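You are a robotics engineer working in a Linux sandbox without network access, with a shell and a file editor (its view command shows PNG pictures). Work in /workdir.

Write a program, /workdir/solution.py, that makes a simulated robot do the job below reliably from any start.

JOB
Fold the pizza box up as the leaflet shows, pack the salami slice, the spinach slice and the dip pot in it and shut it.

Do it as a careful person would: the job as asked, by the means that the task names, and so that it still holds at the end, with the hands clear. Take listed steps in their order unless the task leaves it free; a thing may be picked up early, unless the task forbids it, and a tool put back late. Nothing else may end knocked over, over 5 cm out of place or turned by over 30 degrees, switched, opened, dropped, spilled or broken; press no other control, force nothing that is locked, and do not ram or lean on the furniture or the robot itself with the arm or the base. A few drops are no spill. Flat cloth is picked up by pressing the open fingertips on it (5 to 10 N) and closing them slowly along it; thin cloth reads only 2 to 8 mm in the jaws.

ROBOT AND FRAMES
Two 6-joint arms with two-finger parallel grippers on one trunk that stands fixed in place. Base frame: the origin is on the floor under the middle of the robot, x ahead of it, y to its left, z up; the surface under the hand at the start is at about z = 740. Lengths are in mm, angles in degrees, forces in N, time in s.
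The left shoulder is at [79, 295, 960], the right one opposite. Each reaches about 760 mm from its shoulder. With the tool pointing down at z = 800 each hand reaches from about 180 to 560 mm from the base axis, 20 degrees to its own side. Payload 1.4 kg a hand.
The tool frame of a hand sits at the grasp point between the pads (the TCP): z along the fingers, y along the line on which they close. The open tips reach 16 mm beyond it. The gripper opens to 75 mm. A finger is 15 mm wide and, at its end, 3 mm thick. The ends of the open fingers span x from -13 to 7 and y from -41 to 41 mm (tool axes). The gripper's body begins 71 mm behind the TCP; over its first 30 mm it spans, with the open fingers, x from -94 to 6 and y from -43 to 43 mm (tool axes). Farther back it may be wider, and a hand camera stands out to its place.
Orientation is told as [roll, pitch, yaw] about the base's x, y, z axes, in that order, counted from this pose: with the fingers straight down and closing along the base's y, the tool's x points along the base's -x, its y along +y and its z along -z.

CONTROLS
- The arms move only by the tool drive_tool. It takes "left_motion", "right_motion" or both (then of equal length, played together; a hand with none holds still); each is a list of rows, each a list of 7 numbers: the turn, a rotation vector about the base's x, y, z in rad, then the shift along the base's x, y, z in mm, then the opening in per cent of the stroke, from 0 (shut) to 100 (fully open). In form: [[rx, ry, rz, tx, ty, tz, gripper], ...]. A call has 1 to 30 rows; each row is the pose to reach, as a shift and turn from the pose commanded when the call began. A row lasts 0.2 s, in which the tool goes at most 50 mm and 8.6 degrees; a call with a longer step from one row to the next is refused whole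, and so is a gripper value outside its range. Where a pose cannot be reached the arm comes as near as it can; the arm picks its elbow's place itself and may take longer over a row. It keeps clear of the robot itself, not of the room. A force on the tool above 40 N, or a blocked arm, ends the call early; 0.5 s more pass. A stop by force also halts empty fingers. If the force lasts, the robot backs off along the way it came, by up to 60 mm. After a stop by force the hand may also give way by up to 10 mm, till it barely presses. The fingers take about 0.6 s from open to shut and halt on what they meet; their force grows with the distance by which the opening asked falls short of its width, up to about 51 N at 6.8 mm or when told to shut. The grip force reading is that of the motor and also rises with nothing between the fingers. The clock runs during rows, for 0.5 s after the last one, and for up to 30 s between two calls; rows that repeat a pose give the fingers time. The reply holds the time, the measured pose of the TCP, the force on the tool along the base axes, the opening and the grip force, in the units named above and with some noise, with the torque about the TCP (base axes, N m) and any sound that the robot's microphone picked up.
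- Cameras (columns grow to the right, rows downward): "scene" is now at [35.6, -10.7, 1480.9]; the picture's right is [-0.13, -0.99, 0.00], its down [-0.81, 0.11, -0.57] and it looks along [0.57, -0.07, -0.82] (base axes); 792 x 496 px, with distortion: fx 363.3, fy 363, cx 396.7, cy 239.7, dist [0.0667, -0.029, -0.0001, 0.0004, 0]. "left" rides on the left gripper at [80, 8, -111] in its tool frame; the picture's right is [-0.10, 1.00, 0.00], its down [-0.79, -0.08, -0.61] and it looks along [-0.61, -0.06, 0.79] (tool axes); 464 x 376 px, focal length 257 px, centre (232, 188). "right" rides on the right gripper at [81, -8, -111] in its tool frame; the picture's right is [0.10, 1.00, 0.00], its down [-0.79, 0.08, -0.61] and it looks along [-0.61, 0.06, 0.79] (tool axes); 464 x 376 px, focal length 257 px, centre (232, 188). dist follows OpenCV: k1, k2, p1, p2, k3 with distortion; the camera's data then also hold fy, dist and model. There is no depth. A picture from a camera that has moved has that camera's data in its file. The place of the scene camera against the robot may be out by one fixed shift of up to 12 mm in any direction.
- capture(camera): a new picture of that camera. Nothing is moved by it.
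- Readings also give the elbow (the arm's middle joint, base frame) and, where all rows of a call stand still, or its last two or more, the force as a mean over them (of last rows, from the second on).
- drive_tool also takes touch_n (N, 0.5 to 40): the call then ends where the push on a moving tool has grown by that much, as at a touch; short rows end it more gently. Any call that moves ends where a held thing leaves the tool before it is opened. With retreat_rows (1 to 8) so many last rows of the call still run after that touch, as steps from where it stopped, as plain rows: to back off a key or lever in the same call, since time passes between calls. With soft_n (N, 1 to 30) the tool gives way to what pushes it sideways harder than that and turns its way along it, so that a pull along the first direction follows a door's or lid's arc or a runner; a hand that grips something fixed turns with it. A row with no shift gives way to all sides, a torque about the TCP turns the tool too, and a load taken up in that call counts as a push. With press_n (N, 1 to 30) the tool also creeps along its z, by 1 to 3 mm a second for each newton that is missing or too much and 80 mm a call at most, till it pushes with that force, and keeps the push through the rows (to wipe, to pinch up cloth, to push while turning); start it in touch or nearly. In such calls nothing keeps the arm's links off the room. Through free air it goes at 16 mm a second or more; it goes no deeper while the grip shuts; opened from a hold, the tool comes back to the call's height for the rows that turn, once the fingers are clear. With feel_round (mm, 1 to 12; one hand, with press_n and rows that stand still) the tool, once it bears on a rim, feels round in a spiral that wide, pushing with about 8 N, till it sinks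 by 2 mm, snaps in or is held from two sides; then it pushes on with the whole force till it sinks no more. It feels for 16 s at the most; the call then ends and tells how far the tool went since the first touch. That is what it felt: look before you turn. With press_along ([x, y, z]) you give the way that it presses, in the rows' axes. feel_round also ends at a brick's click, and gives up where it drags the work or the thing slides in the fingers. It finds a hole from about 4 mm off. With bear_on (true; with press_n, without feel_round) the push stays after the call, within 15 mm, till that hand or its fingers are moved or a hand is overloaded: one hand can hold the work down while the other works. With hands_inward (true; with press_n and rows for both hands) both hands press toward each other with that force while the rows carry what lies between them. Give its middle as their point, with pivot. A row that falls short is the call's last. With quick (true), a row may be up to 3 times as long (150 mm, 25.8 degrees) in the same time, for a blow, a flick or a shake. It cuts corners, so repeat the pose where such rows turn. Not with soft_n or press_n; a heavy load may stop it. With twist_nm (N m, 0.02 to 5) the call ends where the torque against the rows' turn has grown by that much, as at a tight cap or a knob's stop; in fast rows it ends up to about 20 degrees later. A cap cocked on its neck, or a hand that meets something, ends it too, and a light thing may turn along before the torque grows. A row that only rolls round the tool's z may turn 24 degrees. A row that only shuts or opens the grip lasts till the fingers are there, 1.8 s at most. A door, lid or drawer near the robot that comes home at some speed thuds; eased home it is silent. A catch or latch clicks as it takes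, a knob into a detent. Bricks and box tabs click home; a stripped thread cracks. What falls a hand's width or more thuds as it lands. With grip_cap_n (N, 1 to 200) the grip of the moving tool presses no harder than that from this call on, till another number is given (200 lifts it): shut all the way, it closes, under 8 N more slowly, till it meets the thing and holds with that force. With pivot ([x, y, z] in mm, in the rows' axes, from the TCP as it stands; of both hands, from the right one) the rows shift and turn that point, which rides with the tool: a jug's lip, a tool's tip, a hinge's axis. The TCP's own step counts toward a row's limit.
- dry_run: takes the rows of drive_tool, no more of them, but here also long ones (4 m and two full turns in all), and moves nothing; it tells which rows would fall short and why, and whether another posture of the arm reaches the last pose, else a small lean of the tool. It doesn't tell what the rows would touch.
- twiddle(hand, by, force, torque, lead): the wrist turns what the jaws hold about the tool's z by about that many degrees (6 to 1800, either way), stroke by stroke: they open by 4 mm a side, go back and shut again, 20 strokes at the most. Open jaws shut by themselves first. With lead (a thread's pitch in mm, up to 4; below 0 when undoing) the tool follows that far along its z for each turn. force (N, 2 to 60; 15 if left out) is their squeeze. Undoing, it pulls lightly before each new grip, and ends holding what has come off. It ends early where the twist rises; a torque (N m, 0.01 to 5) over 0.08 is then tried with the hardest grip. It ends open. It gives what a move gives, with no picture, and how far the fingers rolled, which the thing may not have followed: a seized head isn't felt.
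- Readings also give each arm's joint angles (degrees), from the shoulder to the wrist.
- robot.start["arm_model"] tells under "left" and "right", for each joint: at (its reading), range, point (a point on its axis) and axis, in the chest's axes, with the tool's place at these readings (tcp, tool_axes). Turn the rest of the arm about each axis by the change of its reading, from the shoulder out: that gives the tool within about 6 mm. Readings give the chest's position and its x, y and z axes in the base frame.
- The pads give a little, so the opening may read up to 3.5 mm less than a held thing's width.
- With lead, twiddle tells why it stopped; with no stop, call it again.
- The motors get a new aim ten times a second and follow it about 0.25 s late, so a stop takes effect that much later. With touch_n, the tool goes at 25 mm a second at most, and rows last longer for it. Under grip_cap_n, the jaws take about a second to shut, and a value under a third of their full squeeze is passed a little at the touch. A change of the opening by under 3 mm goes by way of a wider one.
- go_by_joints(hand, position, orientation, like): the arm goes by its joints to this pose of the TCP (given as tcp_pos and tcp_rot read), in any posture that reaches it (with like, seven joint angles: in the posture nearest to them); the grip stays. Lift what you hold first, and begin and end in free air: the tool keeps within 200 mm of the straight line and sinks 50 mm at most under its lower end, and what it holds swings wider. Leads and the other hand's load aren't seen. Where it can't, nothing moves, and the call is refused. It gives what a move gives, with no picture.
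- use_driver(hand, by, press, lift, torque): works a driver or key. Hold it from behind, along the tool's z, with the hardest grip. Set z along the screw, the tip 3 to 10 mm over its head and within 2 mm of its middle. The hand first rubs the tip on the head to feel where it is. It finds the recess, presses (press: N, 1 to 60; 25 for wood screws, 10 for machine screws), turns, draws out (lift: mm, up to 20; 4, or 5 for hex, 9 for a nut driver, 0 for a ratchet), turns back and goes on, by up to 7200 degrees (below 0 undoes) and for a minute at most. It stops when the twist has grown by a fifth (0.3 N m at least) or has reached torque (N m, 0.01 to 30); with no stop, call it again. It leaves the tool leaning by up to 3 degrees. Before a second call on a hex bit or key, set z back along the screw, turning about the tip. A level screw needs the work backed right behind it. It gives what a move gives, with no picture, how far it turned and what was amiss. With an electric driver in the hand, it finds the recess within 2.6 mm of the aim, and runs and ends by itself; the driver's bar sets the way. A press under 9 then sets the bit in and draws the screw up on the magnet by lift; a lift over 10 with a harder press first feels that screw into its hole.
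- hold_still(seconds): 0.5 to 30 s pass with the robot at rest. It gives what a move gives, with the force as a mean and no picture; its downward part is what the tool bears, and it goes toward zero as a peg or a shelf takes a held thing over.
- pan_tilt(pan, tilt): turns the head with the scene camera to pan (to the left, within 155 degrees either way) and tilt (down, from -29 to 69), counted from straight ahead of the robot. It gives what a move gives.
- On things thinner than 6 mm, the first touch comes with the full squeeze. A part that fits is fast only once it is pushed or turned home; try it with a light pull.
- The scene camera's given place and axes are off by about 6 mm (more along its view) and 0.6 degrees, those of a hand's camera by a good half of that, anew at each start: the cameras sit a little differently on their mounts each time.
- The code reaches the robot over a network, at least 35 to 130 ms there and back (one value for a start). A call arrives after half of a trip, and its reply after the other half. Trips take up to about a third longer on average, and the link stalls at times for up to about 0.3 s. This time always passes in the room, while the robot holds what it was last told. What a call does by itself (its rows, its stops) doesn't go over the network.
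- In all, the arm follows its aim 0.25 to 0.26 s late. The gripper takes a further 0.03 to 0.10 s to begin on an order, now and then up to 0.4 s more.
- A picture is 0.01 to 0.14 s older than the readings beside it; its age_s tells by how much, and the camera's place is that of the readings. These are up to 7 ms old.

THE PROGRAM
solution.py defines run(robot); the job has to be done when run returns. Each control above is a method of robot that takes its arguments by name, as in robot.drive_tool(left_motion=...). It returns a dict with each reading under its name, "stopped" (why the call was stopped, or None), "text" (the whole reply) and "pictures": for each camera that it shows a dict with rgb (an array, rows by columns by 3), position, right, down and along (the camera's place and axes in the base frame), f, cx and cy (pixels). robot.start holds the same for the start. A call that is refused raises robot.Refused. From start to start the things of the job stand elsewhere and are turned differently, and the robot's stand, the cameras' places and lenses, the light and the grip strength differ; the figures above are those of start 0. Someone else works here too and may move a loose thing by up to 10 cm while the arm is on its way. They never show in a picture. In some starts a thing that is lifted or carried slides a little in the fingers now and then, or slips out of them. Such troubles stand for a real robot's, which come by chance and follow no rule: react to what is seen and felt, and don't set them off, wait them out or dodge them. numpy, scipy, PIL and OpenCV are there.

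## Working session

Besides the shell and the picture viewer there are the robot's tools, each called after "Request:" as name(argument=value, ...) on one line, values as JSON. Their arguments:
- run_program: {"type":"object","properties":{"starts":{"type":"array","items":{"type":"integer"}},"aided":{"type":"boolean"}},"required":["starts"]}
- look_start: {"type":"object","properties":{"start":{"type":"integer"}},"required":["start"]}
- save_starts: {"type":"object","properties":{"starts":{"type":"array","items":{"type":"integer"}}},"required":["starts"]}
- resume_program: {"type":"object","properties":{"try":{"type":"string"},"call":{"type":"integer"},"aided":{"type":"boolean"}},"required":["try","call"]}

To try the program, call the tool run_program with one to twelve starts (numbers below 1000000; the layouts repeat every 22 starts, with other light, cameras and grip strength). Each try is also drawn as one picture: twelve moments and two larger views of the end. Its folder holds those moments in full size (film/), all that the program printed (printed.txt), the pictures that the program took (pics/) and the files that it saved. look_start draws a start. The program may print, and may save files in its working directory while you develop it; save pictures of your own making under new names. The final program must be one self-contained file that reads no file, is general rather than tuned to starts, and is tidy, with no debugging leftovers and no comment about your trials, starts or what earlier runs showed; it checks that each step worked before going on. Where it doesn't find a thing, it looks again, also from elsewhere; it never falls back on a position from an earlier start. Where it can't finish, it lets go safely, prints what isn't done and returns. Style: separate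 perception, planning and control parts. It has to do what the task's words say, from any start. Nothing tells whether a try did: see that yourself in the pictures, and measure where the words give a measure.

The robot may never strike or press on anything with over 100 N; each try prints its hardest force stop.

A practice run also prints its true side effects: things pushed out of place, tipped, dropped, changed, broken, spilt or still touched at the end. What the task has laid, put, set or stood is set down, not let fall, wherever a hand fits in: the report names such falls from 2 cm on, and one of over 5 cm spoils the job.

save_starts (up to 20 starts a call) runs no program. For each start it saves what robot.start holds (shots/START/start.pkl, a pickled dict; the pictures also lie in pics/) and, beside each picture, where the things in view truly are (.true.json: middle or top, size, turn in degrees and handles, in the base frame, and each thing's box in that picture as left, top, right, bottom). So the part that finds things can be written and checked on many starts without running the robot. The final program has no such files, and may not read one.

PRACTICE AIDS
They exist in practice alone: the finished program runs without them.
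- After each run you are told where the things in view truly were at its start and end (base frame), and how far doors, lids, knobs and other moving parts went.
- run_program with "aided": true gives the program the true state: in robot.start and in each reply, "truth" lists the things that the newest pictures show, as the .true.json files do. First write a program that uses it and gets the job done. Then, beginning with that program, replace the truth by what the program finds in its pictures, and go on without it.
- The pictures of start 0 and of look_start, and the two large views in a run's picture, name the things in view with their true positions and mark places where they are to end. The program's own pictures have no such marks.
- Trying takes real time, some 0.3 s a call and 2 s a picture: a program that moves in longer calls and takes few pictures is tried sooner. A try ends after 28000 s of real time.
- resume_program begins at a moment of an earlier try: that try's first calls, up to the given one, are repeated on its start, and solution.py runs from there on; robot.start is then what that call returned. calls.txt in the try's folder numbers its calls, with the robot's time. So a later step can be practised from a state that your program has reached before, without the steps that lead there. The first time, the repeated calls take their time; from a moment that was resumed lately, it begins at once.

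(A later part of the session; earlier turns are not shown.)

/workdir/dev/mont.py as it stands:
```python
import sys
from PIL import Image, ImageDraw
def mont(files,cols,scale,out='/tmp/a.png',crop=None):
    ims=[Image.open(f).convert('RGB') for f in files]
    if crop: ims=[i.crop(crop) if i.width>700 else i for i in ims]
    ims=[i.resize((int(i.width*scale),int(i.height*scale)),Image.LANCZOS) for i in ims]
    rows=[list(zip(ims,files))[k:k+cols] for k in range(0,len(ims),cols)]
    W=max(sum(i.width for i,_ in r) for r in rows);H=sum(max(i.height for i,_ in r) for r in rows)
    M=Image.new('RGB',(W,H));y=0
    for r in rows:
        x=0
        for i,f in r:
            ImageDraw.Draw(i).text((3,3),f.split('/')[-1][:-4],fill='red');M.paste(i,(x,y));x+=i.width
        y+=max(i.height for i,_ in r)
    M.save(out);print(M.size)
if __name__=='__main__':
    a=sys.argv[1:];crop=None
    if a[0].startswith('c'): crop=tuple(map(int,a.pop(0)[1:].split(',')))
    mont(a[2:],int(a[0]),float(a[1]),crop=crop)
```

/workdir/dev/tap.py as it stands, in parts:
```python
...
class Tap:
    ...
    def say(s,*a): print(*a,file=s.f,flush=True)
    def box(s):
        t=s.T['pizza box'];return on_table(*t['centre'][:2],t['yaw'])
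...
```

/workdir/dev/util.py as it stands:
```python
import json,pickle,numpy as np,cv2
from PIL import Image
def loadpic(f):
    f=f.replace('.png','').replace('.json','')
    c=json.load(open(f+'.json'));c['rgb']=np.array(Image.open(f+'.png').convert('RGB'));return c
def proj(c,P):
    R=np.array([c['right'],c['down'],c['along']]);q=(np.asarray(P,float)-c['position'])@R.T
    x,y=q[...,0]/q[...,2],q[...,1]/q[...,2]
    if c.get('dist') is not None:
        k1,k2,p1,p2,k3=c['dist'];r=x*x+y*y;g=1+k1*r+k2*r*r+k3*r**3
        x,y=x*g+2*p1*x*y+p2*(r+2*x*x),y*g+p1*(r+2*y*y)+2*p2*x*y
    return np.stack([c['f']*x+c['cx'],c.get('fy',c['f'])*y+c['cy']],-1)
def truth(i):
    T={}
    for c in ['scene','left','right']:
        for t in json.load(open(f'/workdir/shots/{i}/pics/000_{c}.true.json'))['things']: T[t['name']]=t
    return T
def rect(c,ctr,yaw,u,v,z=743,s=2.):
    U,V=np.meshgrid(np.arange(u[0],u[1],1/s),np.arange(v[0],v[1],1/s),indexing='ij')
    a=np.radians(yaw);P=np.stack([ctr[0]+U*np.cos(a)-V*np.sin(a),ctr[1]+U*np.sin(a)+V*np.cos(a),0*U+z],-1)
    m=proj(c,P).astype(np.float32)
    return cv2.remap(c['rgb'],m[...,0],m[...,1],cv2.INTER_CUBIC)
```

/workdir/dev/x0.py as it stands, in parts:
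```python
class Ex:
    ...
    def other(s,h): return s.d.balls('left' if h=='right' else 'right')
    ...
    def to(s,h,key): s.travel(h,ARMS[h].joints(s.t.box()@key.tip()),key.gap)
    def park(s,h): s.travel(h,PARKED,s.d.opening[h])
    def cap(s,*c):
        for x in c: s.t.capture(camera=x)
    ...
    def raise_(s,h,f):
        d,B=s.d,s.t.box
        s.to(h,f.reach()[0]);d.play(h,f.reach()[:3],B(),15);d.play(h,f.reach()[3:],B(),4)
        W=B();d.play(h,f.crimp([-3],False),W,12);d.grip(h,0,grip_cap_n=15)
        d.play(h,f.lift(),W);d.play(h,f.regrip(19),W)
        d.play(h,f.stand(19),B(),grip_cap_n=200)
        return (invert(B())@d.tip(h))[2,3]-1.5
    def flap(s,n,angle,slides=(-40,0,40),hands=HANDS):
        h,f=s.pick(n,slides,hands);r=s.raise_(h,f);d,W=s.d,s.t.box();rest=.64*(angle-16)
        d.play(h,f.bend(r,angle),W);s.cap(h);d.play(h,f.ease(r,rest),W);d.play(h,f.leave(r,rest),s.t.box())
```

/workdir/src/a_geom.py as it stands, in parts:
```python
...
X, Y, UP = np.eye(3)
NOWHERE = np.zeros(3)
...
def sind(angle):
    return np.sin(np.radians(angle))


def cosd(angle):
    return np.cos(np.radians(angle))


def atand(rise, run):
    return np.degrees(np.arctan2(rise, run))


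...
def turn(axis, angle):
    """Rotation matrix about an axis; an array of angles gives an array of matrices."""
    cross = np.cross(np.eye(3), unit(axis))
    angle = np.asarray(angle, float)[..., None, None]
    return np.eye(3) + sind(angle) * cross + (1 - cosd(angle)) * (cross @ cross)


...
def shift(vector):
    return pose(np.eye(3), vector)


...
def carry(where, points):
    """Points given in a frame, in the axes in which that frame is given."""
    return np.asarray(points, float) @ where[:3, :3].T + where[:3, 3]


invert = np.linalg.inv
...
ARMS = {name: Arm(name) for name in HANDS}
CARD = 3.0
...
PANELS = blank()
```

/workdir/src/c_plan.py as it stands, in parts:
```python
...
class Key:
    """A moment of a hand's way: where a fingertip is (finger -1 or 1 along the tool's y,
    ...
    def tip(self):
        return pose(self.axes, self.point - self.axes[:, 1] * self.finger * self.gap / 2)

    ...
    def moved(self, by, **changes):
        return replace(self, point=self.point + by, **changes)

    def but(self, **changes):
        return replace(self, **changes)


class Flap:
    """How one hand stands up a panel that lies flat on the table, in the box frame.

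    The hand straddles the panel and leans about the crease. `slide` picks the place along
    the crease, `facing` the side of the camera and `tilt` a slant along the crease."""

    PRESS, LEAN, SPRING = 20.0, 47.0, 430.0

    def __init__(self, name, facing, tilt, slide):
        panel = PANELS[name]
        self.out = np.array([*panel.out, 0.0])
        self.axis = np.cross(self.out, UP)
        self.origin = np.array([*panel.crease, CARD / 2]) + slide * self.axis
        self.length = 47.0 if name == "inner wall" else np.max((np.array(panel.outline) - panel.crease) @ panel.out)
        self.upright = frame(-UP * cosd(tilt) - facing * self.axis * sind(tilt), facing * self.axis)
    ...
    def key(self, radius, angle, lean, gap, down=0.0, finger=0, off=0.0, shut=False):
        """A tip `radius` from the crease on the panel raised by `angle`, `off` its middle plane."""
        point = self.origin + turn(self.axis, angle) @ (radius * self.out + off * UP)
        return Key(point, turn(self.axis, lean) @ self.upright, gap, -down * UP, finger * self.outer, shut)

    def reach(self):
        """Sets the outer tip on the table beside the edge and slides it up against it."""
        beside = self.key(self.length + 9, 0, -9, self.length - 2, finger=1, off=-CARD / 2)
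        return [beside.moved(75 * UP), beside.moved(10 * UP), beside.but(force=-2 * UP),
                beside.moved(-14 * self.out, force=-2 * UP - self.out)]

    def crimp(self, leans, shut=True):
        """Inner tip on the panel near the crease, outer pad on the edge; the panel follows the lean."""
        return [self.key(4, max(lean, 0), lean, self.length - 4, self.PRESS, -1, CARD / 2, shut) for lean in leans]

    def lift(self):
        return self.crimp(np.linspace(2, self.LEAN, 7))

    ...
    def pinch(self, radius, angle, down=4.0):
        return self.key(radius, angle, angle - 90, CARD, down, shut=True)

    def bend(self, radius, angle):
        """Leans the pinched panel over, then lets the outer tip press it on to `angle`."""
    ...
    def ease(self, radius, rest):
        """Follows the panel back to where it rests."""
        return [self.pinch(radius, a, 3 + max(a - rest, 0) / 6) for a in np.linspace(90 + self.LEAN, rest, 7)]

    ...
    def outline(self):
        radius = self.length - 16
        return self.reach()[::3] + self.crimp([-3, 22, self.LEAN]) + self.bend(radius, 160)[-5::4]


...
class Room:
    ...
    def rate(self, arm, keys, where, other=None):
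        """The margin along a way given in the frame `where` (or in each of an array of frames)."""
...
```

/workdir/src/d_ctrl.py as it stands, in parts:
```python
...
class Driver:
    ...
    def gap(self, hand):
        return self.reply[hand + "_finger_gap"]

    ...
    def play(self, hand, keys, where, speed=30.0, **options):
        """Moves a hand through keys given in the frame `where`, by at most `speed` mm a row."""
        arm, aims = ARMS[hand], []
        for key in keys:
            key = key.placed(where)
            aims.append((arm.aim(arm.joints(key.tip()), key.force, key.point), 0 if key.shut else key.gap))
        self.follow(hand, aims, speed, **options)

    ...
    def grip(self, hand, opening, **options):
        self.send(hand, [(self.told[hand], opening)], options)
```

```bash
/workdir/dev/lg
```

```text
/workdir/runs/016_start2
0 pb=393,113,47
1 r g75/0 F0,2,-2 @-357,-220,324
2 l g75/0 F-1,-1,0 @79,187,326
right side 20.0 left [-1, 8, 0]
4 l g47/0 F2,-3,-1 @126,2,79
5 l g47/0 F-1,-1,3 @125,2,4
6 l g47/0 F4,-1,3 @118,1,3
7 l g46/2 F1,-2,18 @120,4,-1
8 l g46/13 F1,-1,18 @120,4,-1
9 l g45/11 F2,1,20 @107,4,18 rs=48
10 l g59/0 F-2,2,4 @124,2,2 rs=20
11 l g6/15 F2,-1,3 @103,2,32 pb=386,107,46 rs=74
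12 l g14/7 F4,2,19 @60,4,13 pb=388,108,46 rbe=-8 rs=141 rfe=-8
13 rbe=-9 rfe=-9
14 l g2/51 F-1,4,1 @92,2,31 pb=385,106,46 rbe=0 rs=92 rfe=0
15 l g24/0 F0,0,-3 @94,3,74 pb=384,105,46 rs=75
left side 20.0 left [1, 0, 0]
16 l g47/0 F1,6,0 @-127,1,80
17 l g47/0 F-1,-2,2 @-128,-1,6
18 l g47/0 F0,-2,2 @-114,-2,5 pb=385,105,46
19 l g45/0 F1,-3,19 @-120,-1,1 pb=385,106,46
20 l g44/10 F1,-2,19 @-120,-1,1
21 l g25/0 F-2,3,18 @-103,-1,11 pb=385,105,46
22 l g60/0 F0,0,5 @-124,-2,3 pb=384,105,46 ls=2
23 l g0/39 F0,-2,-1 @-103,3,24 pb=391,114,47 ls=3
24 l g11/0 F-3,1,18 @-66,-5,5 pb=393,116,47
26 l g0/35 F0,1,0 @-91,1,16 pb=391,114,47
27 l g24/0 F0,5,-1 @-91,2,68
```

```bash
cd /workdir/dev; ls ../runs/016_start2/pics/*.png; python3 mont.py 2 1.5 $(ls ../runs/016_start2/pics/*left.png | sed -n 2p)
cat > x1.py <<'E'
def main(t):
    e=Ex(t);e.cap('scene','left');d=e.d;h='left';f=Flap('right side',-1,8,0);r=31
    for ang,hold in((125,0),(125,20),(140,0),(140,0),(140,20),(150,0),(157,0),(157,10)):
        Flap.LEAN=ang-90
        d.play(h,[f.key(r,88,0,24),f.pinch(r,90),f.pinch(r,90)],t.box());W=t.box()
        d.play(h,f.bend(r,ang),W);e.cap(h)
        if hold: t.hold_still(seconds=hold)
        d.play(h,f.ease(r,ang*.55),W);d.play(h,[f.key(r,ang*.55,ang*.55-90,g) for g in(7,11,15,20,24)],t.box())
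E
./mk x0 x1
```

```text
../runs/016_start2/pics/000_left.png
../runs/016_start2/pics/000_right.png
../runs/016_start2/pics/000_scene.png
../runs/016_start2/pics/003_scene.png
../runs/016_start2/pics/016_left.png
../runs/016_start2/pics/032_left.png
../runs/016_start2/pics/036_scene.png
(696, 564)
```

View /tmp/a.png

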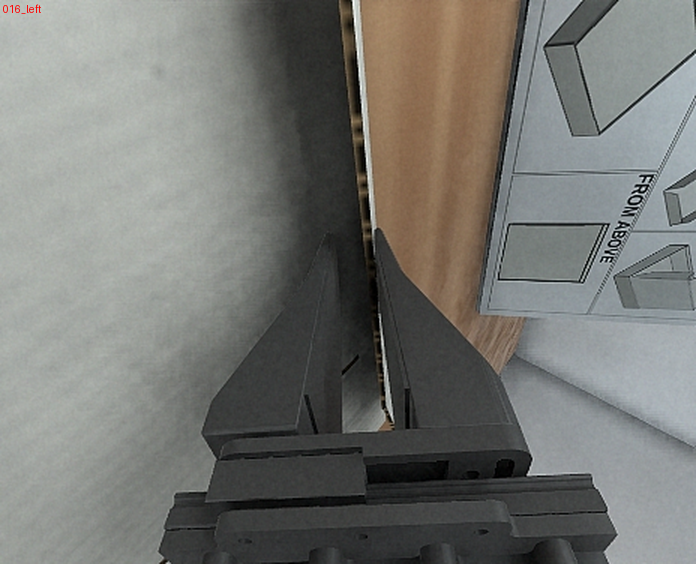

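Request:
resume_program(try="016_start2", call=14, aided=true)

```text
start 2: the program ran to its end; ended at 152 s after 45 calls; force stops 0; side effects: none; picture: runs/017_start2/film.png
truly, at the start (base frame, mm): pizza box middle [393.0, 113.0, 741.0], turned 47.0 degrees; salami slice middle [577.0, -106.0, 760.0], turned -117.0 degrees; pizza box inside top [391.0, 114.0, 743.0], turned 47.0 degrees; spinach slice middle [655.0, -151.0, 760.0], turned -123.0 degrees; dip pot middle [734.0, -191.0, 762.0], turned -110.0 degrees; pizza box left front ear middle [402.0, -56.0, 741.0], turned to -0.0 degrees (shut 90.0, open 0.0); pizza box left back ear middle [225.0, 111.0, 741.0], turned to 0.0 degrees (shut 90.0, open 0.0); pizza box left side middle [313.0, 28.0, 741.0], turned to 0.0 degrees (shut 90.0, open 0.0); pizza box back wall middle [304.0, 196.0, 741.0], turned to -0.0 degrees (shut 90.0, open 0.0); pizza box left lid wing middle [144.0, 200.0, 741.0], turned to 0.0 degrees (shut 90.0, open 0.0); pizza box inner wall middle [521.0, -8.0, 741.0], turned to 0.0 degrees (shut 90.0, open 0.0); pizza box wall top middle [501.0, 10.0, 741.0], turned to -0.0 degrees (shut 90.0, open 0.0); pizza box front wall middle [481.0, 30.0, 741.0], turned to -0.0 degrees (shut 90.0, open 0.0); pizza box lid middle [220.0, 275.0, 741.0], turned to 0.0 degrees (shut 90.0, open 0.0); pizza box right back ear middle [384.0, 280.0, 741.0], turned to 0.0 degrees (shut 90.0, open 0.0); pizza box right side middle [472.0, 197.0, 741.0], turned to 0.0 degrees (shut 90.0, open 0.0)
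truly, at the end (base frame, mm): pizza box middle [325.0, 51.0, 742.0], turned 45.0 degrees; salami slice middle [577.0, -106.0, 760.0], turned -117.0 degrees; pizza box inside top [323.0, 53.0, 743.0], turned 45.0 degrees; spinach slice middle [655.0, -151.0, 760.0], turned -123.0 degrees; dip pot middle [734.0, -191.0, 762.0], turned -110.0 degrees; pizza box right side middle [390.0, 117.0, 766.0], turned to 86.1 degrees (shut 90.0, open 0.0); pizza box right back ear middle [318.0, 210.0, 765.0], turned to -32.3 degrees (shut 90.0, open 0.0); pizza box right front ear middle [485.0, 45.0, 765.0], turned to -31.9 degrees (shut 90.0, open 0.0); pizza box back wall middle [238.0, 137.0, 742.0], turned to -0.0 degrees (shut 90.0, open 0.0); pizza box front wall middle [411.0, -34.0, 742.0], turned to 0.0 degrees (shut 90.0, open 0.0); pizza box wall top middle [430.0, -54.0, 742.0], turned to 0.0 degrees (shut 90.0, open 0.0); pizza box inner wall middle [450.0, -73.0, 742.0], turned to -0.0 degrees (shut 90.0, open 0.0); pizza box left side middle [243.0, -31.0, 742.0], turned to 0.3 degrees (shut 90.0, open 0.0); pizza box right lid wing middle [229.0, 296.0, 742.0], turned to 0.1 degrees (shut 90.0, open 0.0); pizza box left back ear middle [157.0, 54.0, 742.0], turned to 0.4 degrees (shut 90.0, open 0.0); pizza box left front ear middle [330.0, -117.0, 742.0], turned to 0.1 degrees (shut 90.0, open 0.0)
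truly, parts that move: pizza box left front ear turns from 90 (shut) to 0 (open) degrees: -0 at the start, -0 to 0.1 on the way, 0.1 at the end; pizza box left back ear turns from 90 (shut) to 0 (open) degrees: 0 at the start, 0 to 0.4 on the way, 0.4 at the end; pizza box left side turns from 90 (shut) to 0 (open) degrees: 0 at the start, 0 to 0.3 on the way, 0.3 at the end; pizza box back wall turns from 90 (shut) to 0 (open) degrees: -0 at the start, -0 to 0.4 on the way, -0 at the end; pizza box left lid wing turns from 90 (shut) to 0 (open) degrees: 0 at the start, 0 to 0 on the way, 0 at the end; pizza box inner wall turns from 90 (shut) to 0 (open) degrees: 0 at the start, 0 to 0 on the way, -0 at the end; pizza box wall top turns from 90 (shut) to 0 (open) degrees: -0 at the start, -0 to -0 on the way, 0 at the end; pizza box front wall turns from 90 (shut) to 0 (open) degrees: -0 at the start, -0 to 0.3 on the way, 0 at the end
```

```bash
/workdir/dev/lg
```

```text
/workdir/runs/017_start2
0 pb=385,106,46 rs=92
3 l g2/48 F-1,1,4 @94,3,26 pb=379,101,46 rs=89
4 l g2/49 F-1,-3,11 @76,4,21 pb=379,98,47 rs=125
6 l g2/50 F4,-6,3 @104,2,26 pb=378,99,46 rs=68
7 l g24/0 F0,1,0 @100,4,22
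8 l g2/51 F0,-2,4 @93,4,22 pb=374,94,46 rs=88
9 l g2/52 F1,3,10 @78,5,18 pb=372,90,47 rs=125
12 l g2/51 F-4,6,1 @102,5,21 pb=372,91,46 rs=68
13 l g24/0 F-1,3,0 @100,4,23
14 l g2/52 F1,-2,5 @94,4,24 pb=368,85,46 rs=88
15 l g2/51 F3,5,15 @71,5,15 pb=367,83,46 rs=140 rbe=-4 rfe=-4
16 rbe=-5 rfe=-5
17 l g2/51 F-3,4,2 @100,5,24 pb=365,82,46 rs=76 rbe=0 rfe=0
18 l g24/0 F0,0,0 @97,3,24
19 l g2/51 F2,-3,3 @93,4,23 pb=362,79,46 rs=88
20 l g2/51 F3,1,13 @73,5,14 pb=360,76,46 rs=139 rbe=-3 rfe=-3
21 rbe=-4 rfe=-4
22 l g2/50 F-5,4,2 @100,5,22 pb=359,76,46 rs=77 rbe=0 rfe=0
23 l g24/0 F0,-1,0 @97,3,23
24 l g2/51 F1,0,2 @93,4,22 pb=356,73,46 rs=89
25 l g2/51 F5,5,14 @74,4,14 pb=353,69,47 rs=139 rbe=-3 rfe=-3
26 rbe=-4 rfe=-4
27 rs=140 rbe=-9 rfe=-8
28 l g2/51 F-2,1,0 @99,4,22 pb=352,70,46 rs=76 rbe=0 rfe=0
29 l g24/0 F1,0,-1 @97,5,23
30 l g2/51 F2,-2,4 @93,3,23 pb=349,67,46 rs=88
31 l g4/51 F4,4,19 @72,4,14 pb=347,63,46 rs=142 rbe=-7 rfe=-7
32 rs=143 rbe=-8 rfe=-8
33 l g2/51 F-1,2,1 @97,3,23 pb=345,64,46 rs=82 rbe=-3 rfe=-3
34 l g24/0 F-1,0,0 @93,3,23
35 l g2/51 F1,-1,4 @94,5,22 pb=341,60,45 rs=88
36 l g5/51 F6,7,22 @72,6,13 pb=337,57,45 rs=146 rbe=-14 rfe=-14
37 rbe=-15 rfe=-15
38 l g2/51 F-3,5,2 @96,5,22 pb=335,56,45 rs=86 rbe=-8 rfe=-8
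39 l g24/0 F1,-1,0 @90,4,23 rs=85
40 l g2/51 F-1,2,1 @93,4,21 pb=330,54,45 rs=88
41 l g5/51 F5,6,22 @72,5,13 pb=326,50,45 rs=147 rbe=-18 rfe=-18
42 rbe=-19 rfe=-19
43 rs=156 rbe=-60 rfe=-59
44 l g2/51 F-2,5,1 @95,5,22 pb=325,51,45 rs=86 rbe=-32 rfe=-32
45 l g24/0 F1,-1,0 @92,5,23
```

```bash
cd /workdir/src; python3 - <<'E'
s=open('c_plan.py').read()
a=s.index('    def reach(self):');b=s.index('    def lift(self):')
s=s[:a]+'''    def reach(self):
        """Sets the inner tip on the panel near its crease and the outer tip on the table beyond its edge."""
        down = self.key(5, 0, -4.5, self.length + 3, self.PRESS, -1, CARD / 2)
        return [down.moved(75 * UP, force=NOWHERE), down.moved(8 * UP, force=NOWHERE), down]

    def crimp(self, leans):
        """With the outer pad on the edge, the panel follows the lean."""
        return [self.key(5, max(lean, 0), lean, self.length - 5, self.PRESS, -1, CARD / 2, True) for lean in leans]

'''+s[b:]
s=s.replace("self.reach()[::3]","self.reach()[::2]").replace("self.crimp([-3, 22, self.LEAN])","self.crimp([22, self.LEAN])").replace("20.0, 47.0, 430.0","20.0, 52.0, 430.0")
a=s.index('BEAM =')
s=s[:a]+'''def pointing(heading, tilt, roll):
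    """Tool axes: fingers down, slanted by `tilt` toward `heading`; at no roll the camera trails."""
    return turn(UP, heading) @ turn(Y, -tilt) @ np.diag([-1.0, 1, -1]) @ turn(UP, roll)


def finger_reach(axes, way, depth):
    """How far shut fingers stand out from their tip along a level direction, within `depth` above it."""
    edges = np.array([[x, y, -1] for x in (0, -0.8) for y in (-0.17, 0.17)]) @ axes.T
    corners = np.array([[x, y, 0] for x in (6, -6) for y in (-2.5, 2.5)]) @ axes.T
    upper = corners + edges * (depth - corners[:, 2:]) / np.maximum(edges[:, 2:], 0.3)
    return (np.vstack([corners, upper]) @ way).max()


def sweep_ear(name, axes, angles, side_angle, push):
    """Shut fingers, used as a peg, lead an ear through `angles`; a negative push leads it back."""
    sx, sy = np.sign(PANELS[name].crease)
    lean = turn(Y, sx * (90 - side_angle))
    keys = []
    for angle in angles:
        along = lean @ [-sx * sind(angle), sy * cosd(angle), 0]
        normal = np.array([-sx * cosd(angle), -sy * sind(angle), 0]) * np.sign(push)
        point = [91.5 * sx, 93.5 * sy, CARD / 2] + lean @ (30 * UP) + 40 * along
        keys.append(Key(point - normal * (CARD / 2 + finger_reach(axes, normal, 18)), axes, 0, abs(push) * normal))
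    return keys


'''+s[a:]
open('c_plan.py','w').write(s)
s=open('../dev/x0.py').read()
s=s.replace("d.play(h,f.reach()[:3],B(),15);d.play(h,f.reach()[3:],B(),4)","d.play(h,f.reach(),B(),15)").replace("d.play(h,f.crimp([-3],False),W,12);d.grip(h,0,grip_cap_n=15)","d.play(h,f.crimp([-4.5]*6),W,grip_cap_n=15)")
s+='''
    def heading(s,h,p):
        v=invert(s.t.box())[:3,:3]@(carry(s.t.box(),p)-ARMS[h].base);return atand(v[1],v[0])
    def hold(s,h,p,tilt=25,roll=0,F=12):
        k=Key(np.array([*p,3.]),pointing(s.heading(h,[*p,0]),tilt,roll),0,-F*UP);s.held=k
        s.t.say('hold',int(s.room.rate(ARMS[h],[k],s.t.box(),s.other(h))))
        s.to(h,k.moved(80*UP));s.d.play(h,[k.moved(8*UP,force=NOWHERE),k],s.t.box(),15)
    def unhold(s,h): s.d.play(h,[s.held.but(force=NOWHERE),s.held.moved(80*UP,force=NOWHERE)],s.t.box(),20)
    def ear(s,h,n,final):
        B=s.t.box;sa=s.t.angle(PANELS[n].parent);hd=s.heading(h,[*PANELS[n].crease,0]);A=np.linspace(0,final,14)
        r,ti,ro=max((int(s.room.rate(ARMS[h],sweep_ear(n,pointing(hd,ti,ro),A[::3],sa,2),B(),s.other(h)))-abs(ti)*.3-abs(ro)*.03,ti,ro) for ti in(-20,-10,0,10,20,30) for ro in(-80,-40,0,40,80))
        s.t.say(n,r,ti,ro);R=pointing(hd,ti,ro);k=sweep_ear(n,R,[-30],sa,.01)[0]
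        s.to(h,k.moved(45*UP));s.d.play(h,[k],B(),15)
        s.d.play(h,sweep_ear(n,R,A[:7],sa,2.5),B(),12);s.cap(h);s.d.play(h,sweep_ear(n,R,[*A[7:],final],sa,2.5),B(),12);s.cap(h)
        ks=sweep_ear(n,R,np.linspace(final,65,6),sa,.01);s.d.play(h,ks+[ks[-1].moved(45*UP)],B(),15)
'''
open('../dev/x0.py','w').write(s)
E
cd ../dev; cat > x1.py <<'E'
def main(t):
    e=Ex(t);e.park('right');e.park('left');e.cap('scene')
    e.flap('right side',142);e.flap('left side',142);e.park('left');e.cap('scene')
    e.hold('right',[-45,30]);e.ear('left','right front ear',160);e.park('left');e.unhold('right');e.park('right')
    e.hold('left',[45,30]);e.ear('right','left front ear',160);e.park('right');e.unhold('left');e.park('left');e.cap('scene')
E
./mk x0 x1; python3 mock.py 2
```

```text
right side 18.0 left [-1, 0, 0]
 left side 14.0 left [1, 8, 0]
 hold 31
 right front ear 23.8 20 40
 hold 35
 left front ear 35.6 0 80
 mock done
```

Request:
run_program(starts=[2], aided=true)

```text
start 2: the program ran to its end; ended at 35 s after 17 calls; force stops 1, the hardest at 40 N; side effects: none; picture: runs/018_start2/film.png
truly, at the start (base frame, mm): pizza box middle [393.0, 113.0, 741.0], turned 47.0 degrees; salami slice middle [577.0, -106.0, 760.0], turned -117.0 degrees; pizza box inside top [391.0, 114.0, 743.0], turned 47.0 degrees; spinach slice middle [655.0, -151.0, 760.0], turned -123.0 degrees; dip pot middle [734.0, -191.0, 762.0], turned -110.0 degrees; pizza box left front ear middle [402.0, -56.0, 741.0], turned to -0.0 degrees (shut 90.0, open 0.0); pizza box left back ear middle [225.0, 111.0, 741.0], turned to 0.0 degrees (shut 90.0, open 0.0); pizza box left side middle [313.0, 28.0, 741.0], turned to 0.0 degrees (shut 90.0, open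 0.0); pizza box back wall middle [304.0, 196.0, 741.0], turned to -0.0 degrees (shut 90.0, open 0.0); pizza box left lid wing middle [144.0, 200.0, 741.0], turned to 0.0 degrees (shut 90.0, open 0.0); pizza box inner wall middle [521.0, -8.0, 741.0], turned to 0.0 degrees (shut 90.0, open 0.0); pizza box wall top middle [501.0, 10.0, 741.0], turned to -0.0 degrees (shut 90.0, open 0.0); pizza box front wall middle [481.0, 30.0, 741.0], turned to -0.0 degrees (shut 90.0, open 0.0); pizza box lid middle [220.0, 275.0, 741.0], turned to 0.0 degrees (shut 90.0, open 0.0); pizza box right back ear middle [384.0, 280.0, 741.0], turned to 0.0 degrees (shut 90.0, open 0.0); pizza box right side middle [472.0, 197.0, 741.0], turned to 0.0 degrees (shut 90.0, open 0.0)
truly, at the end (base frame, mm): pizza box middle [388.0, 108.0, 741.0], turned 46.0 degrees; salami slice middle [577.0, -106.0, 760.0], turned -117.0 degrees; pizza box inside top [386.0, 109.0, 743.0], turned 46.0 degrees; spinach slice middle [655.0, -151.0, 760.0], turned -123.0 degrees; dip pot middle [734.0, -191.0, 762.0], turned -110.0 degrees; pizza box left side middle [307.0, 24.0, 742.0], turned to 0.0 degrees (shut 90.0, open 0.0); pizza box left back ear middle [220.0, 109.0, 742.0], turned to 0.1 degrees (shut 90.0, open 0.0); pizza box left front ear middle [395.0, -61.0, 742.0], turned to 0.3 degrees (shut 90.0, open 0.0); pizza box back wall middle [301.0, 192.0, 742.0], turned to 0.1 degrees (shut 90.0, open 0.0); pizza box front wall middle [475.0, 23.0, 742.0], turned to 0.1 degrees (shut 90.0, open 0.0); pizza box wall top middle [495.0, 4.0, 742.0], turned to 0.0 degrees (shut 90.0, open 0.0); pizza box inner wall middle [514.0, -15.0, 742.0], turned to 0.0 degrees (shut 90.0, open 0.0);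 pizza box right side middle [468.0, 191.0, 742.0], turned to 0.5 degrees (shut 90.0, open 0.0); pizza box left lid wing middle [141.0, 199.0, 742.0], turned to 0.0 degrees (shut 90.0, open 0.0); pizza box lid middle [217.0, 273.0, 742.0], turned to -0.1 degrees (shut 90.0, open 0.0); pizza box right back ear middle [382.0, 275.0, 742.0], turned to 0.1 degrees (shut 90.0, open 0.0)
truly, parts that move: pizza box left front ear turns from 90 (shut) to 0 (open) degrees: -0 at the start, -0 to 0.3 on the way, 0.3 at the end; pizza box left back ear turns from 90 (shut) to 0 (open) degrees: 0 at the start, 0 to 0.1 on the way, 0.1 at the end; pizza box left side turns from 90 (shut) to 0 (open) degrees: 0 at the start, 0 to 0 on the way, 0 at the end; pizza box back wall turns from 90 (shut) to 0 (open) degrees: -0 at the start, -0 to 0.1 on the way, 0.1 at the end; pizza box left lid wing turns from 90 (shut) to 0 (open) degrees: 0 at the start, 0 to 0 on the way, 0 at the end; pizza box inner wall turns from 90 (shut) to 0 (open) degrees: 0 at the start, 0 to 0 on the way, 0 at the end; pizza box wall top turns from 90 (shut) to 0 (open) degrees: -0 at the start, -0 to -0 on the way, 0 at the end; pizza box front wall turns from 90 (shut) to 0 (open) degrees: -0 at the start, -0 to 0.1 on the way, 0.1 at the end
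```

```bash
/workdir/dev/lg
```

```text
/workdir/runs/018_start2
0 pb=393,113,47
1 r g75/0 F2,-1,3 @-357,-219,325
2 l g75/0 F-1,-1,-1 @79,187,325
right side 18.0 left [-1, 0, 0]
4 l g53/0 F-5,8,0 @123,2,78
5 l g52/0 F0,-3,20 @125,2,-2
6 l g43/13 F0,2,19 @120,1,-2 pb=394,114,47
7 l g19/0 F2,2,16 @100,3,9 pb=395,114,47
8 l g59/0 F1,-1,3 @128,1,1
9 l g0/40 F1,0,0 @95,5,24 pb=391,111,46
10 l g0/40 F0,0,8 @70,7,2 pb=390,111,46
12 l g0/40 F-3,4,1 @95,1,17
13 l g24/0 F2,-4,-2 @94,3,65
left side 12.0 left [1, 8, 0]
14 l g52/0 F-1,-6,-1 @-122,1,75
15 l g52/0 F2,1,20 @-127,6,1
16 l g39/12 F0,-1,20 @-120,6,1 pb=388,108,46
17 l g36/0 F0,-1,0 @-118,6,7 stops so far: 1, the hardest at 40 N stopped in row 4 (left hand): the force on the tool passed its limit at 40 N (the readings are from after the stop); the commanded pose is now the measured one
TROUBLE the left hand stopped short: stopped in row 4 (left hand): the force on the tool passed its limit at 40 N (the readings are from after the stop); the commanded pose is now the measured one
```

```bash
cd /workdir/dev; cat > x2.py <<'E'
def trial(e,n,fc,mode,tilt,N,cap,step):
    t,d,h=e.t,e.d,'left';f=Flap(n,fc,tilt,0);f.PRESS=N;W=t.box();L=f.length;n0=t.n
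    if mode=='S':
        k=f.key(L+8,0,-10,L-3,finger=1,off=-1.5)
        d.play(h,[k.moved(15*UP),k.moved(6*UP),k.but(force=-4*UP)],W,15)
        d.play(h,[k.moved(-12*f.out,force=-4*UP-3*f.out)],W,5)
        p=carry(invert(W)@d.tip(h),[0,f.outer*d.gap(h)/2,0]);x=(p-f.origin)@f.out-L;W=W@shift(f.out*x)
        d.play(h,[f.key(3,0,-4.5,L-3,N,-1,1.5).moved(-3*f.out)],W,12)
    else:
        k=f.key(4,0,-5.5,L+4,N,-1,1.5);x=0
        d.play(h,[k.moved(15*UP,force=NOWHERE),k.moved(6*UP,force=NOWHERE),k],W,15)
    d.play(h,f.crimp([-4.5]*6),W,grip_cap_n=cap);g0=d.gap(h),d.reply['left_gripper_force']
    T=invert(t.box())@d.tip(h);p=carry(T,[0,f.outer*d.gap(h)/2,0]);l0=np.degrees(np.arcsin(T[2,1]*f.outer))
    try:
        d.play(h,f.crimp([*np.arange(-4,2,step),*np.arange(3,25,4)]),W);r=(t.angle(n),d.gap(h),d.reply['left_gripper_force'])
        d.play(h,f.crimp([18,12,6,0,-4]),W)
    except Trouble as er: r=str(er)[28:90]
    k=f.key(5,0,-4,L+8,3,-1,1.5);d.play(h,[k,k,k.moved(25*UP,force=NOWHERE)],W)
    if t.angle(n)>.5:
        k=f.key(35,0,10,L,8,-1,1.5);d.play(h,[k.moved(25*UP,force=NOWHERE),k,k,k.moved(25*UP,force=NOWHERE)],t.box())
    t.say('R',n0,n[0],mode,'tilt',tilt,'N',N,'cap',cap,'step',step,'| x %.0f pad %.1f z %.1f lean %.1f'%(x,(p-f.origin)@f.out-L,p[2],l0),g0,r,t.angle(n))
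def main(t):
    e=Ex(t);e.park('right');e.park('left');e.cap('scene')
    for n,fc in(('right side',-1),('left side',1)):
        e.to('left',Flap(n,fc,0,0).reach()[0])
        for a in (('J',0,15,15,.7),('S',0,15,15,.7),('J',10,15,15,.7),('S',10,15,15,.7),('S',0,15,15,3),('J',-8,15,15,.7),('S',-8,15,15,.7),('J',0,10,12,.7)): trial(e,n,fc,*a)
E
./mk x0 x2; python3 mock.py 2 | grep -v '^ *R'
```

```text
 mock done
```

Request:
run_program(starts=[2], aided=true)

```text
start 2: the program ran to its end; ended at 221 s after 105 calls; force stops 1, the hardest at 40 N; side effects: none; picture: runs/019_start2/film.png
truly, at the start (base frame, mm): pizza box middle [393.0, 113.0, 741.0], turned 47.0 degrees; salami slice middle [577.0, -106.0, 760.0], turned -117.0 degrees; pizza box inside top [391.0, 114.0, 743.0], turned 47.0 degrees; spinach slice middle [655.0, -151.0, 760.0], turned -123.0 degrees; dip pot middle [734.0, -191.0, 762.0], turned -110.0 degrees; pizza box left front ear middle [402.0, -56.0, 741.0], turned to -0.0 degrees (shut 90.0, open 0.0); pizza box left back ear middle [225.0, 111.0, 741.0], turned to 0.0 degrees (shut 90.0, open 0.0); pizza box left side middle [313.0, 28.0, 741.0], turned to 0.0 degrees (shut 90.0, open 0.0); pizza box back wall middle [304.0, 196.0, 741.0], turned to -0.0 degrees (shut 90.0, open 0.0); pizza box left lid wing middle [144.0, 200.0, 741.0], turned to 0.0 degrees (shut 90.0, open 0.0); pizza box inner wall middle [521.0, -8.0, 741.0], turned to 0.0 degrees (shut 90.0, open 0.0); pizza box wall top middle [501.0, 10.0, 741.0], turned to -0.0 degrees (shut 90.0, open 0.0); pizza box front wall middle [481.0, 30.0, 741.0], turned to -0.0 degrees (shut 90.0, open 0.0); pizza box lid middle [220.0,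 275.0, 741.0], turned to 0.0 degrees (shut 90.0, open 0.0); pizza box right back ear middle [384.0, 280.0, 741.0], turned to 0.0 degrees (shut 90.0, open 0.0); pizza box right side middle [472.0, 197.0, 741.0], turned to 0.0 degrees (shut 90.0, open 0.0)
truly, at the end (base frame, mm): pizza box middle [347.0, 46.0, 741.0], turned 39.0 degrees; salami slice middle [577.0, -106.0, 760.0], turned -117.0 degrees; pizza box inside top [346.0, 48.0, 743.0], turned 39.0 degrees; spinach slice middle [655.0, -151.0, 760.0], turned -123.0 degrees; dip pot middle [734.0, -191.0, 762.0], turned -110.0 degrees; pizza box left side middle [257.0, -27.0, 744.0], turned to 6.2 degrees (shut 90.0, open 0.0); pizza box left back ear middle [181.0, 66.0, 745.0], turned to 1.1 degrees (shut 90.0, open 0.0); pizza box left front ear middle [335.0, -122.0, 744.0], turned to 0.5 degrees (shut 90.0, open 0.0); pizza box front wall middle [424.0, -47.0, 742.0], turned to 0.1 degrees (shut 90.0, open 0.0); pizza box back wall middle [270.0, 140.0, 742.0], turned to 0.0 degrees (shut 90.0, open 0.0); pizza box wall top middle [442.0, -69.0, 742.0], turned to -0.0 degrees (shut 90.0, open 0.0); pizza box inner wall middle [459.0, -90.0, 742.0], turned to -0.0 degrees (shut 90.0, open 0.0); pizza box left lid wing middle [112.0, 165.0, 742.0], turned to 0.3 degrees (shut 90.0, open 0.0); pizza box right side middle [437.0, 120.0, 745.0], turned to 8.7 degrees (shut 90.0, open 0.0); pizza box lid middle [197.0, 230.0, 742.0], turned to -0.0 degrees (shut 90.0, open 0.0); pizza box right back ear middle [360.0, 213.0, 745.0], turned to 0.6 degrees (shut 90.0, open 0.0)
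truly, parts that move: pizza box left front ear turns from 90 (shut) to 0 (open) degrees: -0 at the start, -0 to 0.5 on the way, 0.5 at the end; pizza box left back ear turns from 90 (shut) to 0 (open) degrees: 0 at the start, 0 to 1.1 on the way, 1.1 at the end; pizza box left side turns from 90 (shut) to 0 (open) degrees: 0 at the start, 0 to 26.7 on the way, 6.2 at the end; pizza box back wall turns from 90 (shut) to 0 (open) degrees: -0 at the start, -0 to 1 on the way, 0 at the end; pizza box left lid wing turns from 90 (shut) to 0 (open) degrees: 0 at the start, 0 to 0.3 on the way, 0.3 at the end; pizza box inner wall turns from 90 (shut) to 0 (open) degrees: 0 at the start, 0 to 0 on the way, -0 at the end; pizza box wall top turns from 90 (shut) to 0 (open) degrees: -0 at the start, -0 to -0 on the way, -0 at the end; pizza box front wall turns from 90 (shut) to 0 (open) degrees: -0 at the start, -0 to 0.3 on the way, 0.1 at the end
```

```bash
/workdir/dev/lg | grep -v '^[0-9]'
```

```text
/workdir/runs/019_start2
R 4 r J tilt 0 N 15 cap 15 step 0.7 | x 0 pad 0.4 z -2.4 lean -3.4 (41.5, 11.9) (0.0, 0.0, 4.2) 0.0
R 9 r S tilt 0 N 15 cap 15 step 0.7 | x 1 pad 1.2 z -2.5 lean -3.5 (42.0, 9.9) (0.0, 27.3, 0.1) 0.0
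R 16 r J tilt 10 N 15 cap 15 step 0.7 | x 0 pad 1.0 z -1.8 lean -3.1 (41.5, 9.4) (0.0, 22.6, 0.0) -0.0
R 21 r S tilt 10 N 15 cap 15 step 0.7 | x -9 pad 0.3 z -1.8 lean -3.1 (42.3, 10.5) (0.0, 29.3, 0.0) -0.0
R 28 r S tilt 0 N 15 cap 15 step 3 | x -2 pad 1.7 z -2.7 lean -3.3 (45.5, 8.7) (24.7, 45.5, 14.7) 5.7
R 36 r J tilt -8 N 15 cap 15 step 0.7 | x 0 pad 1.6 z -2.0 lean -3.0 (42.0, 10.2) (26.0, 42.0, 9.8) 6.6
R 42 r S tilt -8 N 15 cap 15 step 0.7 | x -18 pad -2.1 z 0.9 lean -1.2 (19.4, 2.0) (2.4, 0.0, 39.1) 6.4
R 50 r J tilt 0 N 10 cap 12 step 0.7 | x 0 pad 1.5 z -2.0 lean -3.8 (43.2, 8.1) (31.7, 42.9, 8.1) 8.5
R 57 l J tilt 0 N 15 cap 15 step 0.7 | x 0 pad -1.5 z -0.6 lean -3.2 (36.2, 13.3) (0.0, 5.5, 0.1) -0.0
R 62 l S tilt 0 N 15 cap 15 step 0.7 | x -14 pad 0.3 z -0.4 lean -2.8 (42.3, 9.3) (0.0, 29.6, 0.1) -0.0
R 69 l J tilt 10 N 15 cap 15 step 0.7 | x 0 pad -1.7 z 0.7 lean -2.7 (36.5, 9.8) (0.0, 0.0, 0.0) -0.0
R 74 l S tilt 10 N 15 cap 15 step 0.7 | x 1 pad -1.3 z 1.3 lean -3.1 (33.9, 9.6) (0.0, 1.2, 0.0) -0.0
R 81 l S tilt 0 N 15 cap 15 step 3 | x -1 pad -2.5 z 1.0 lean -3.0 (36.8, 13.4)  stopped in row 5 (left hand): the force on the tool passed it 0.1
R 87 l J tilt -8 N 15 cap 15 step 0.7 | x 0 pad -1.5 z 1.8 lean -2.7 (36.0, 8.5) (0.0, 0.3, 0.0) -0.0
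R 92 l S tilt -8 N 15 cap 15 step 0.7 | x 2 pad -1.5 z 2.3 lean -3.0 (34.5, 11.3) (-0.0, 0.0, 8.6) -0.0
R 99 l J tilt 0 N 10 cap 12 step 0.7 | x 0 pad -2.1 z 0.3 lean -4.9 (41.8, 11.5) (26.7, 41.8, 11.4) 6.2
```

```bash
cd /workdir/dev; cat > x2.py <<'E'
def trial(e,n,fc,tilt,N,cap,l0,leans,side=0):
    t,d,h=e.t,e.d,'left';f=Flap(n,fc,tilt,0);f.PRESS=N;W=t.box();L=f.length;n0=t.n
    def rep(s):
        T=invert(t.box())@d.tip(h);p=[carry(T,[0,k*f.outer*d.gap(h)/2,0]) for k in(1,-1)];F=W[:3,:3].T@d.reply['left_wrist_force'];M=W[:3,:3].T@d.reply['left_ft_torque']
        t.say('R',t.n,s,'lean %.1f out %.1f %.1f in %.1f %.1f'%(np.degrees(np.arcsin(T[2,1]*f.outer)),(p[0]-f.origin)@f.out,p[0][2],(p[1]-f.origin)@f.out,p[1][2]),d.gap(h),d.reply['left_gripper_force'],'F %.0f %.0f M %.2f'%(F@f.out,F[2],M@f.axis),'A',t.angle(n))
    k=f.key(4,0,l0,L+4,N,-1,1.5)
    d.play(h,[k.moved(15*UP,force=NOWHERE),k.moved(6*UP,force=NOWHERE),k],W,15);rep('--down')
    for l in [l0]+leans:
        d.play(h,[k.but(force=k.force-side*f.out) for k in f.crimp([l])],W,grip_cap_n=cap);rep(l)
        if l in(l0,2): e.cap(h)
    k=f.key(5,0,-4,L+8,3,-1,1.5);d.play(h,[k,k,k.moved(25*UP,force=NOWHERE)],W)
def main(t):
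    e=Ex(t);e.cap('scene');n,fc='left side',1
    e.to('left',Flap(n,fc,0,0).reach()[0])
    trial(e,n,fc,0,15,15,-5,[-2,0,2,5,9])
    trial(e,n,fc,0,15,8,-4,[-2,0,2,5,9])
    trial(e,n,fc,0,15,10,-4,[-2,0,2,5,9],4)
    trial(e,n,fc,0,8,8,-4,[0,5,9],2)
E
./mk x0 x2
```

```text
(no output)
```

Request:
resume_program(try="019_start2", call=3, aided=true)

```text
start 2: the program ran to its end; ended at 45 s after 39 calls; force stops 0; side effects: none; picture: runs/020_start2/film.png
truly, at the start (base frame, mm): pizza box middle [393.0, 113.0, 741.0], turned 47.0 degrees; salami slice middle [577.0, -106.0, 760.0], turned -117.0 degrees; pizza box inside top [391.0, 114.0, 743.0], turned 47.0 degrees; spinach slice middle [655.0, -151.0, 760.0], turned -123.0 degrees; dip pot middle [734.0, -191.0, 762.0], turned -110.0 degrees; pizza box left front ear middle [402.0, -56.0, 741.0], turned to -0.0 degrees (shut 90.0, open 0.0); pizza box left back ear middle [225.0, 111.0, 741.0], turned to 0.0 degrees (shut 90.0, open 0.0); pizza box left side middle [313.0, 28.0, 741.0], turned to 0.0 degrees (shut 90.0, open 0.0); pizza box back wall middle [304.0, 196.0, 741.0], turned to -0.0 degrees (shut 90.0, open 0.0); pizza box left lid wing middle [144.0, 200.0, 741.0], turned to 0.0 degrees (shut 90.0, open 0.0); pizza box inner wall middle [521.0, -8.0, 741.0], turned to 0.0 degrees (shut 90.0, open 0.0); pizza box wall top middle [501.0, 10.0, 741.0], turned to -0.0 degrees (shut 90.0, open 0.0); pizza box front wall middle [481.0, 30.0, 741.0], turned to -0.0 degrees (shut 90.0, open 0.0); pizza box lid middle [220.0, 275.0, 741.0], turned to 0.0 degrees (shut 90.0, open 0.0); pizza box right back ear middle [384.0, 280.0, 741.0], turned to 0.0 degrees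 (shut 90.0, open 0.0); pizza box right side middle [472.0, 197.0, 741.0], turned to 0.0 degrees (shut 90.0, open 0.0)
truly, at the end (base frame, mm): pizza box middle [389.0, 107.0, 741.0], turned 46.0 degrees; salami slice middle [577.0, -106.0, 760.0], turned -117.0 degrees; pizza box inside top [387.0, 108.0, 743.0], turned 46.0 degrees; spinach slice middle [655.0, -151.0, 760.0], turned -123.0 degrees; dip pot middle [734.0, -191.0, 762.0], turned -110.0 degrees; pizza box left side middle [309.0, 22.0, 741.0], turned to -0.0 degrees (shut 90.0, open 0.0); pizza box left back ear middle [221.0, 106.0, 742.0], turned to 0.1 degrees (shut 90.0, open 0.0); pizza box left front ear middle [397.0, -62.0, 742.0], turned to 0.3 degrees (shut 90.0, open 0.0); pizza box back wall middle [301.0, 190.0, 742.0], turned to 0.0 degrees (shut 90.0, open 0.0); pizza box front wall middle [477.0, 23.0, 742.0], turned to 0.0 degrees (shut 90.0, open 0.0); pizza box wall top middle [497.0, 4.0, 742.0], turned to -0.0 degrees (shut 90.0, open 0.0); pizza box inner wall middle [517.0, -15.0, 742.0], turned to -0.0 degrees (shut 90.0, open 0.0); pizza box left lid wing middle [141.0, 195.0, 742.0], turned to 0.1 degrees (shut 90.0, open 0.0); pizza box right side middle [469.0, 191.0, 742.0], turned to 0.0 degrees (shut 90.0, open 0.0); pizza box lid middle [217.0, 270.0, 742.0], turned to -0.0 degrees (shut 90.0, open 0.0); pizza box right back ear middle [381.0, 274.0, 742.0], turned to 0.2 degrees (shut 90.0, open 0.0)
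truly, parts that move: pizza box left front ear turns from 90 (shut) to 0 (open) degrees: -0 at the start, -0 to 0.3 on the way, 0.3 at the end; pizza box left back ear turns from 90 (shut) to 0 (open) degrees: 0 at the start, 0 to 0.1 on the way, 0.1 at the end; pizza box left side turns from 90 (shut) to 0 (open) degrees: 0 at the start, 0 to 11.2 on the way, -0 at the end; pizza box back wall turns from 90 (shut) to 0 (open) degrees: -0 at the start, -0 to 0.1 on the way, 0 at the end; pizza box left lid wing turns from 90 (shut) to 0 (open) degrees: 0 at the start, 0 to 0.1 on the way, 0.1 at the end; pizza box inner wall turns from 90 (shut) to 0 (open) degrees: 0 at the start, 0 to 0 on the way, -0 at the end; pizza box wall top turns from 90 (shut) to 0 (open) degrees: -0 at the start, -0 to -0 on the way, -0 at the end; pizza box front wall turns from 90 (shut) to 0 (open) degrees: -0 at the start, -0 to -0 on the way, 0 at the end
```

```bash
/workdir/dev/lg | grep -v '^[0-9]'
```

```text
/workdir/runs/020_start2
R 3 --down lean -2.2 out 61.3 0.1 in 8.6 2.2 52.8 0.1 F -2 16 M 0.28 A 0.0
R 4 -5 lean -2.5 out 51.4 0.3 in 6.3 2.3 45.2 3.1 F 1 15 M -0.13 A 0.0
R 6 -2 lean -1.2 out 46.8 1.4 in 6.5 2.3 40.3 11.2 F 2 16 M -0.62 A 1.6
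R 7 0 lean 0.7 out 46.4 3.0 in 6.1 2.5 40.3 11.6 F 3 15 M -0.58 A 3.4
R 8 2 lean 2.8 out 46.3 4.8 in 6.0 2.8 40.3 11.6 F 3 14 M -0.58 A 5.4
R 10 5 lean 5.5 out 46.1 7.4 in 5.9 3.5 40.3 11.5 F 2 14 M -0.62 A 8.1
R 11 9 lean 9.3 out 29.7 5.9 in 8.2 2.4 21.8 0.1 F -0 14 M -0.23 A 0.0
R 13 --down lean -2.0 out 58.4 0.3 in 4.5 2.3 53.9 0.0 F -2 17 M 0.08 A 0.0
R 14 -4 lean -2.5 out 48.4 0.2 in 5.0 2.2 43.5 7.1 F 0 12 M -0.23 A -0.0
R 16 -2 lean -1.8 out 47.4 0.9 in 4.2 2.2 43.2 7.1 F 1 14 M -0.50 A 0.6
R 17 0 lean 0.1 out 47.2 2.3 in 4.0 2.2 43.2 6.6 F 1 15 M -0.56 A 2.4
R 18 2 lean 2.0 out 47.1 3.9 in 3.9 2.4 43.2 6.2 F 2 15 M -0.54 A 4.2
R 20 5 lean 4.7 out 46.6 6.4 in 3.6 2.9 43.2 6.6 F 2 13 M -0.56 A 6.9
R 21 9 lean 8.5 out 32.5 6.9 in 4.1 2.7 28.7 0.0 F 1 13 M -0.27 A 0.0
R 23 --down lean -2.1 out 57.9 0.3 in 4.5 2.2 53.4 0.1 F -1 16 M 0.01 A 0.0
R 24 -4 lean -3.0 out 45.6 0.4 in 3.1 2.6 42.6 7.8 F 3 12 M -0.16 A -0.0
R 26 -2 lean -2.3 out 45.3 0.7 in 2.7 2.4 42.6 7.2 F 5 13 M -0.47 A 0.6
R 27 0 lean -0.7 out 45.1 1.9 in 2.5 2.4 42.6 7.1 F 5 14 M -0.50 A 2.1
R 28 2 lean 1.8 out 44.9 3.9 in 2.4 2.5 42.6 7.1 F 5 15 M -0.54 A 4.6
R 30 5 lean 4.6 out 44.6 5.8 in 2.2 2.4 42.6 7.3 F 5 16 M -0.61 A 7.4
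R 31 9 lean 8.4 out 43.8 9.0 in 1.6 2.7 42.6 6.7 F 5 15 M -0.60 A 11.2
R 33 --down lean -2.1 out 59.5 0.8 in 5.6 2.8 53.9 0.0 F -0 10 M 0.06 A 0.0
R 34 -4 lean -3.0 out 45.5 0.8 in 4.6 2.9 40.9 7.5 F 3 8 M -0.16 A 0.0
R 36 0 lean 0.1 out 45.3 3.4 in 4.4 3.3 40.9 6.5 F 4 9 M -0.36 A 2.9
R 37 5 lean 5.2 out 44.9 7.3 in 4.2 3.6 40.9 7.2 F 4 8 M -0.39 A 7.9
R 38 9 lean 8.5 out 30.9 7.3 in 5.3 3.5 25.8 0.1 F 3 8 M -0.11 A 0.0
```

```bash
cd /workdir/dev; python3 - <<'E'
s=open('x2.py').read()
a=s.index('    for l in [l0]+leans');b=s.index('    k=f.key(5,0,-4')
s=s[:a]+'''    try:
      for ls,cap,side in leans:
        d.play(h,[k.but(force=k.force-side*f.out) for k in f.crimp(ls)],W,grip_cap_n=cap);rep((ls[-1],cap,side))
        if d.gap(h)<25: break
    except Trouble as er: t.say(str(er)[28:90])
'''+s[b:s.index('    trial(e,n,fc,0,15,15')]+'''    up=[0,2,4,6,8,10,12,13]
    trial(e,n,fc,0,18,0,-5,[([-4]*4,8,8),([-2,0],18,8),(up,18,8),([13],14,8),([13],11,8),([13],8,8),([13],6,8),([13],6,4),([13],6,0)])
    trial(e,n,fc,0,18,0,-5,[([-4]*4,8,12),([-2,0],18,12),(up,18,12),([13],22,12),([13],26,12),([13],30,12),([13],36,12)])
    trial(e,n,fc,0,18,0,-5,[([-4]*4,8,9),([-2,0],18,9),(up+[16,20,24],18,9),([24],14,9),([24],11,9),([24],8,9),([24],6,9),([24],6,4),([24],6,0),([24],4,0)])
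'''
open('x2.py','w').write(s)
E
./mk x0 x2
```

```text
(no output)
```

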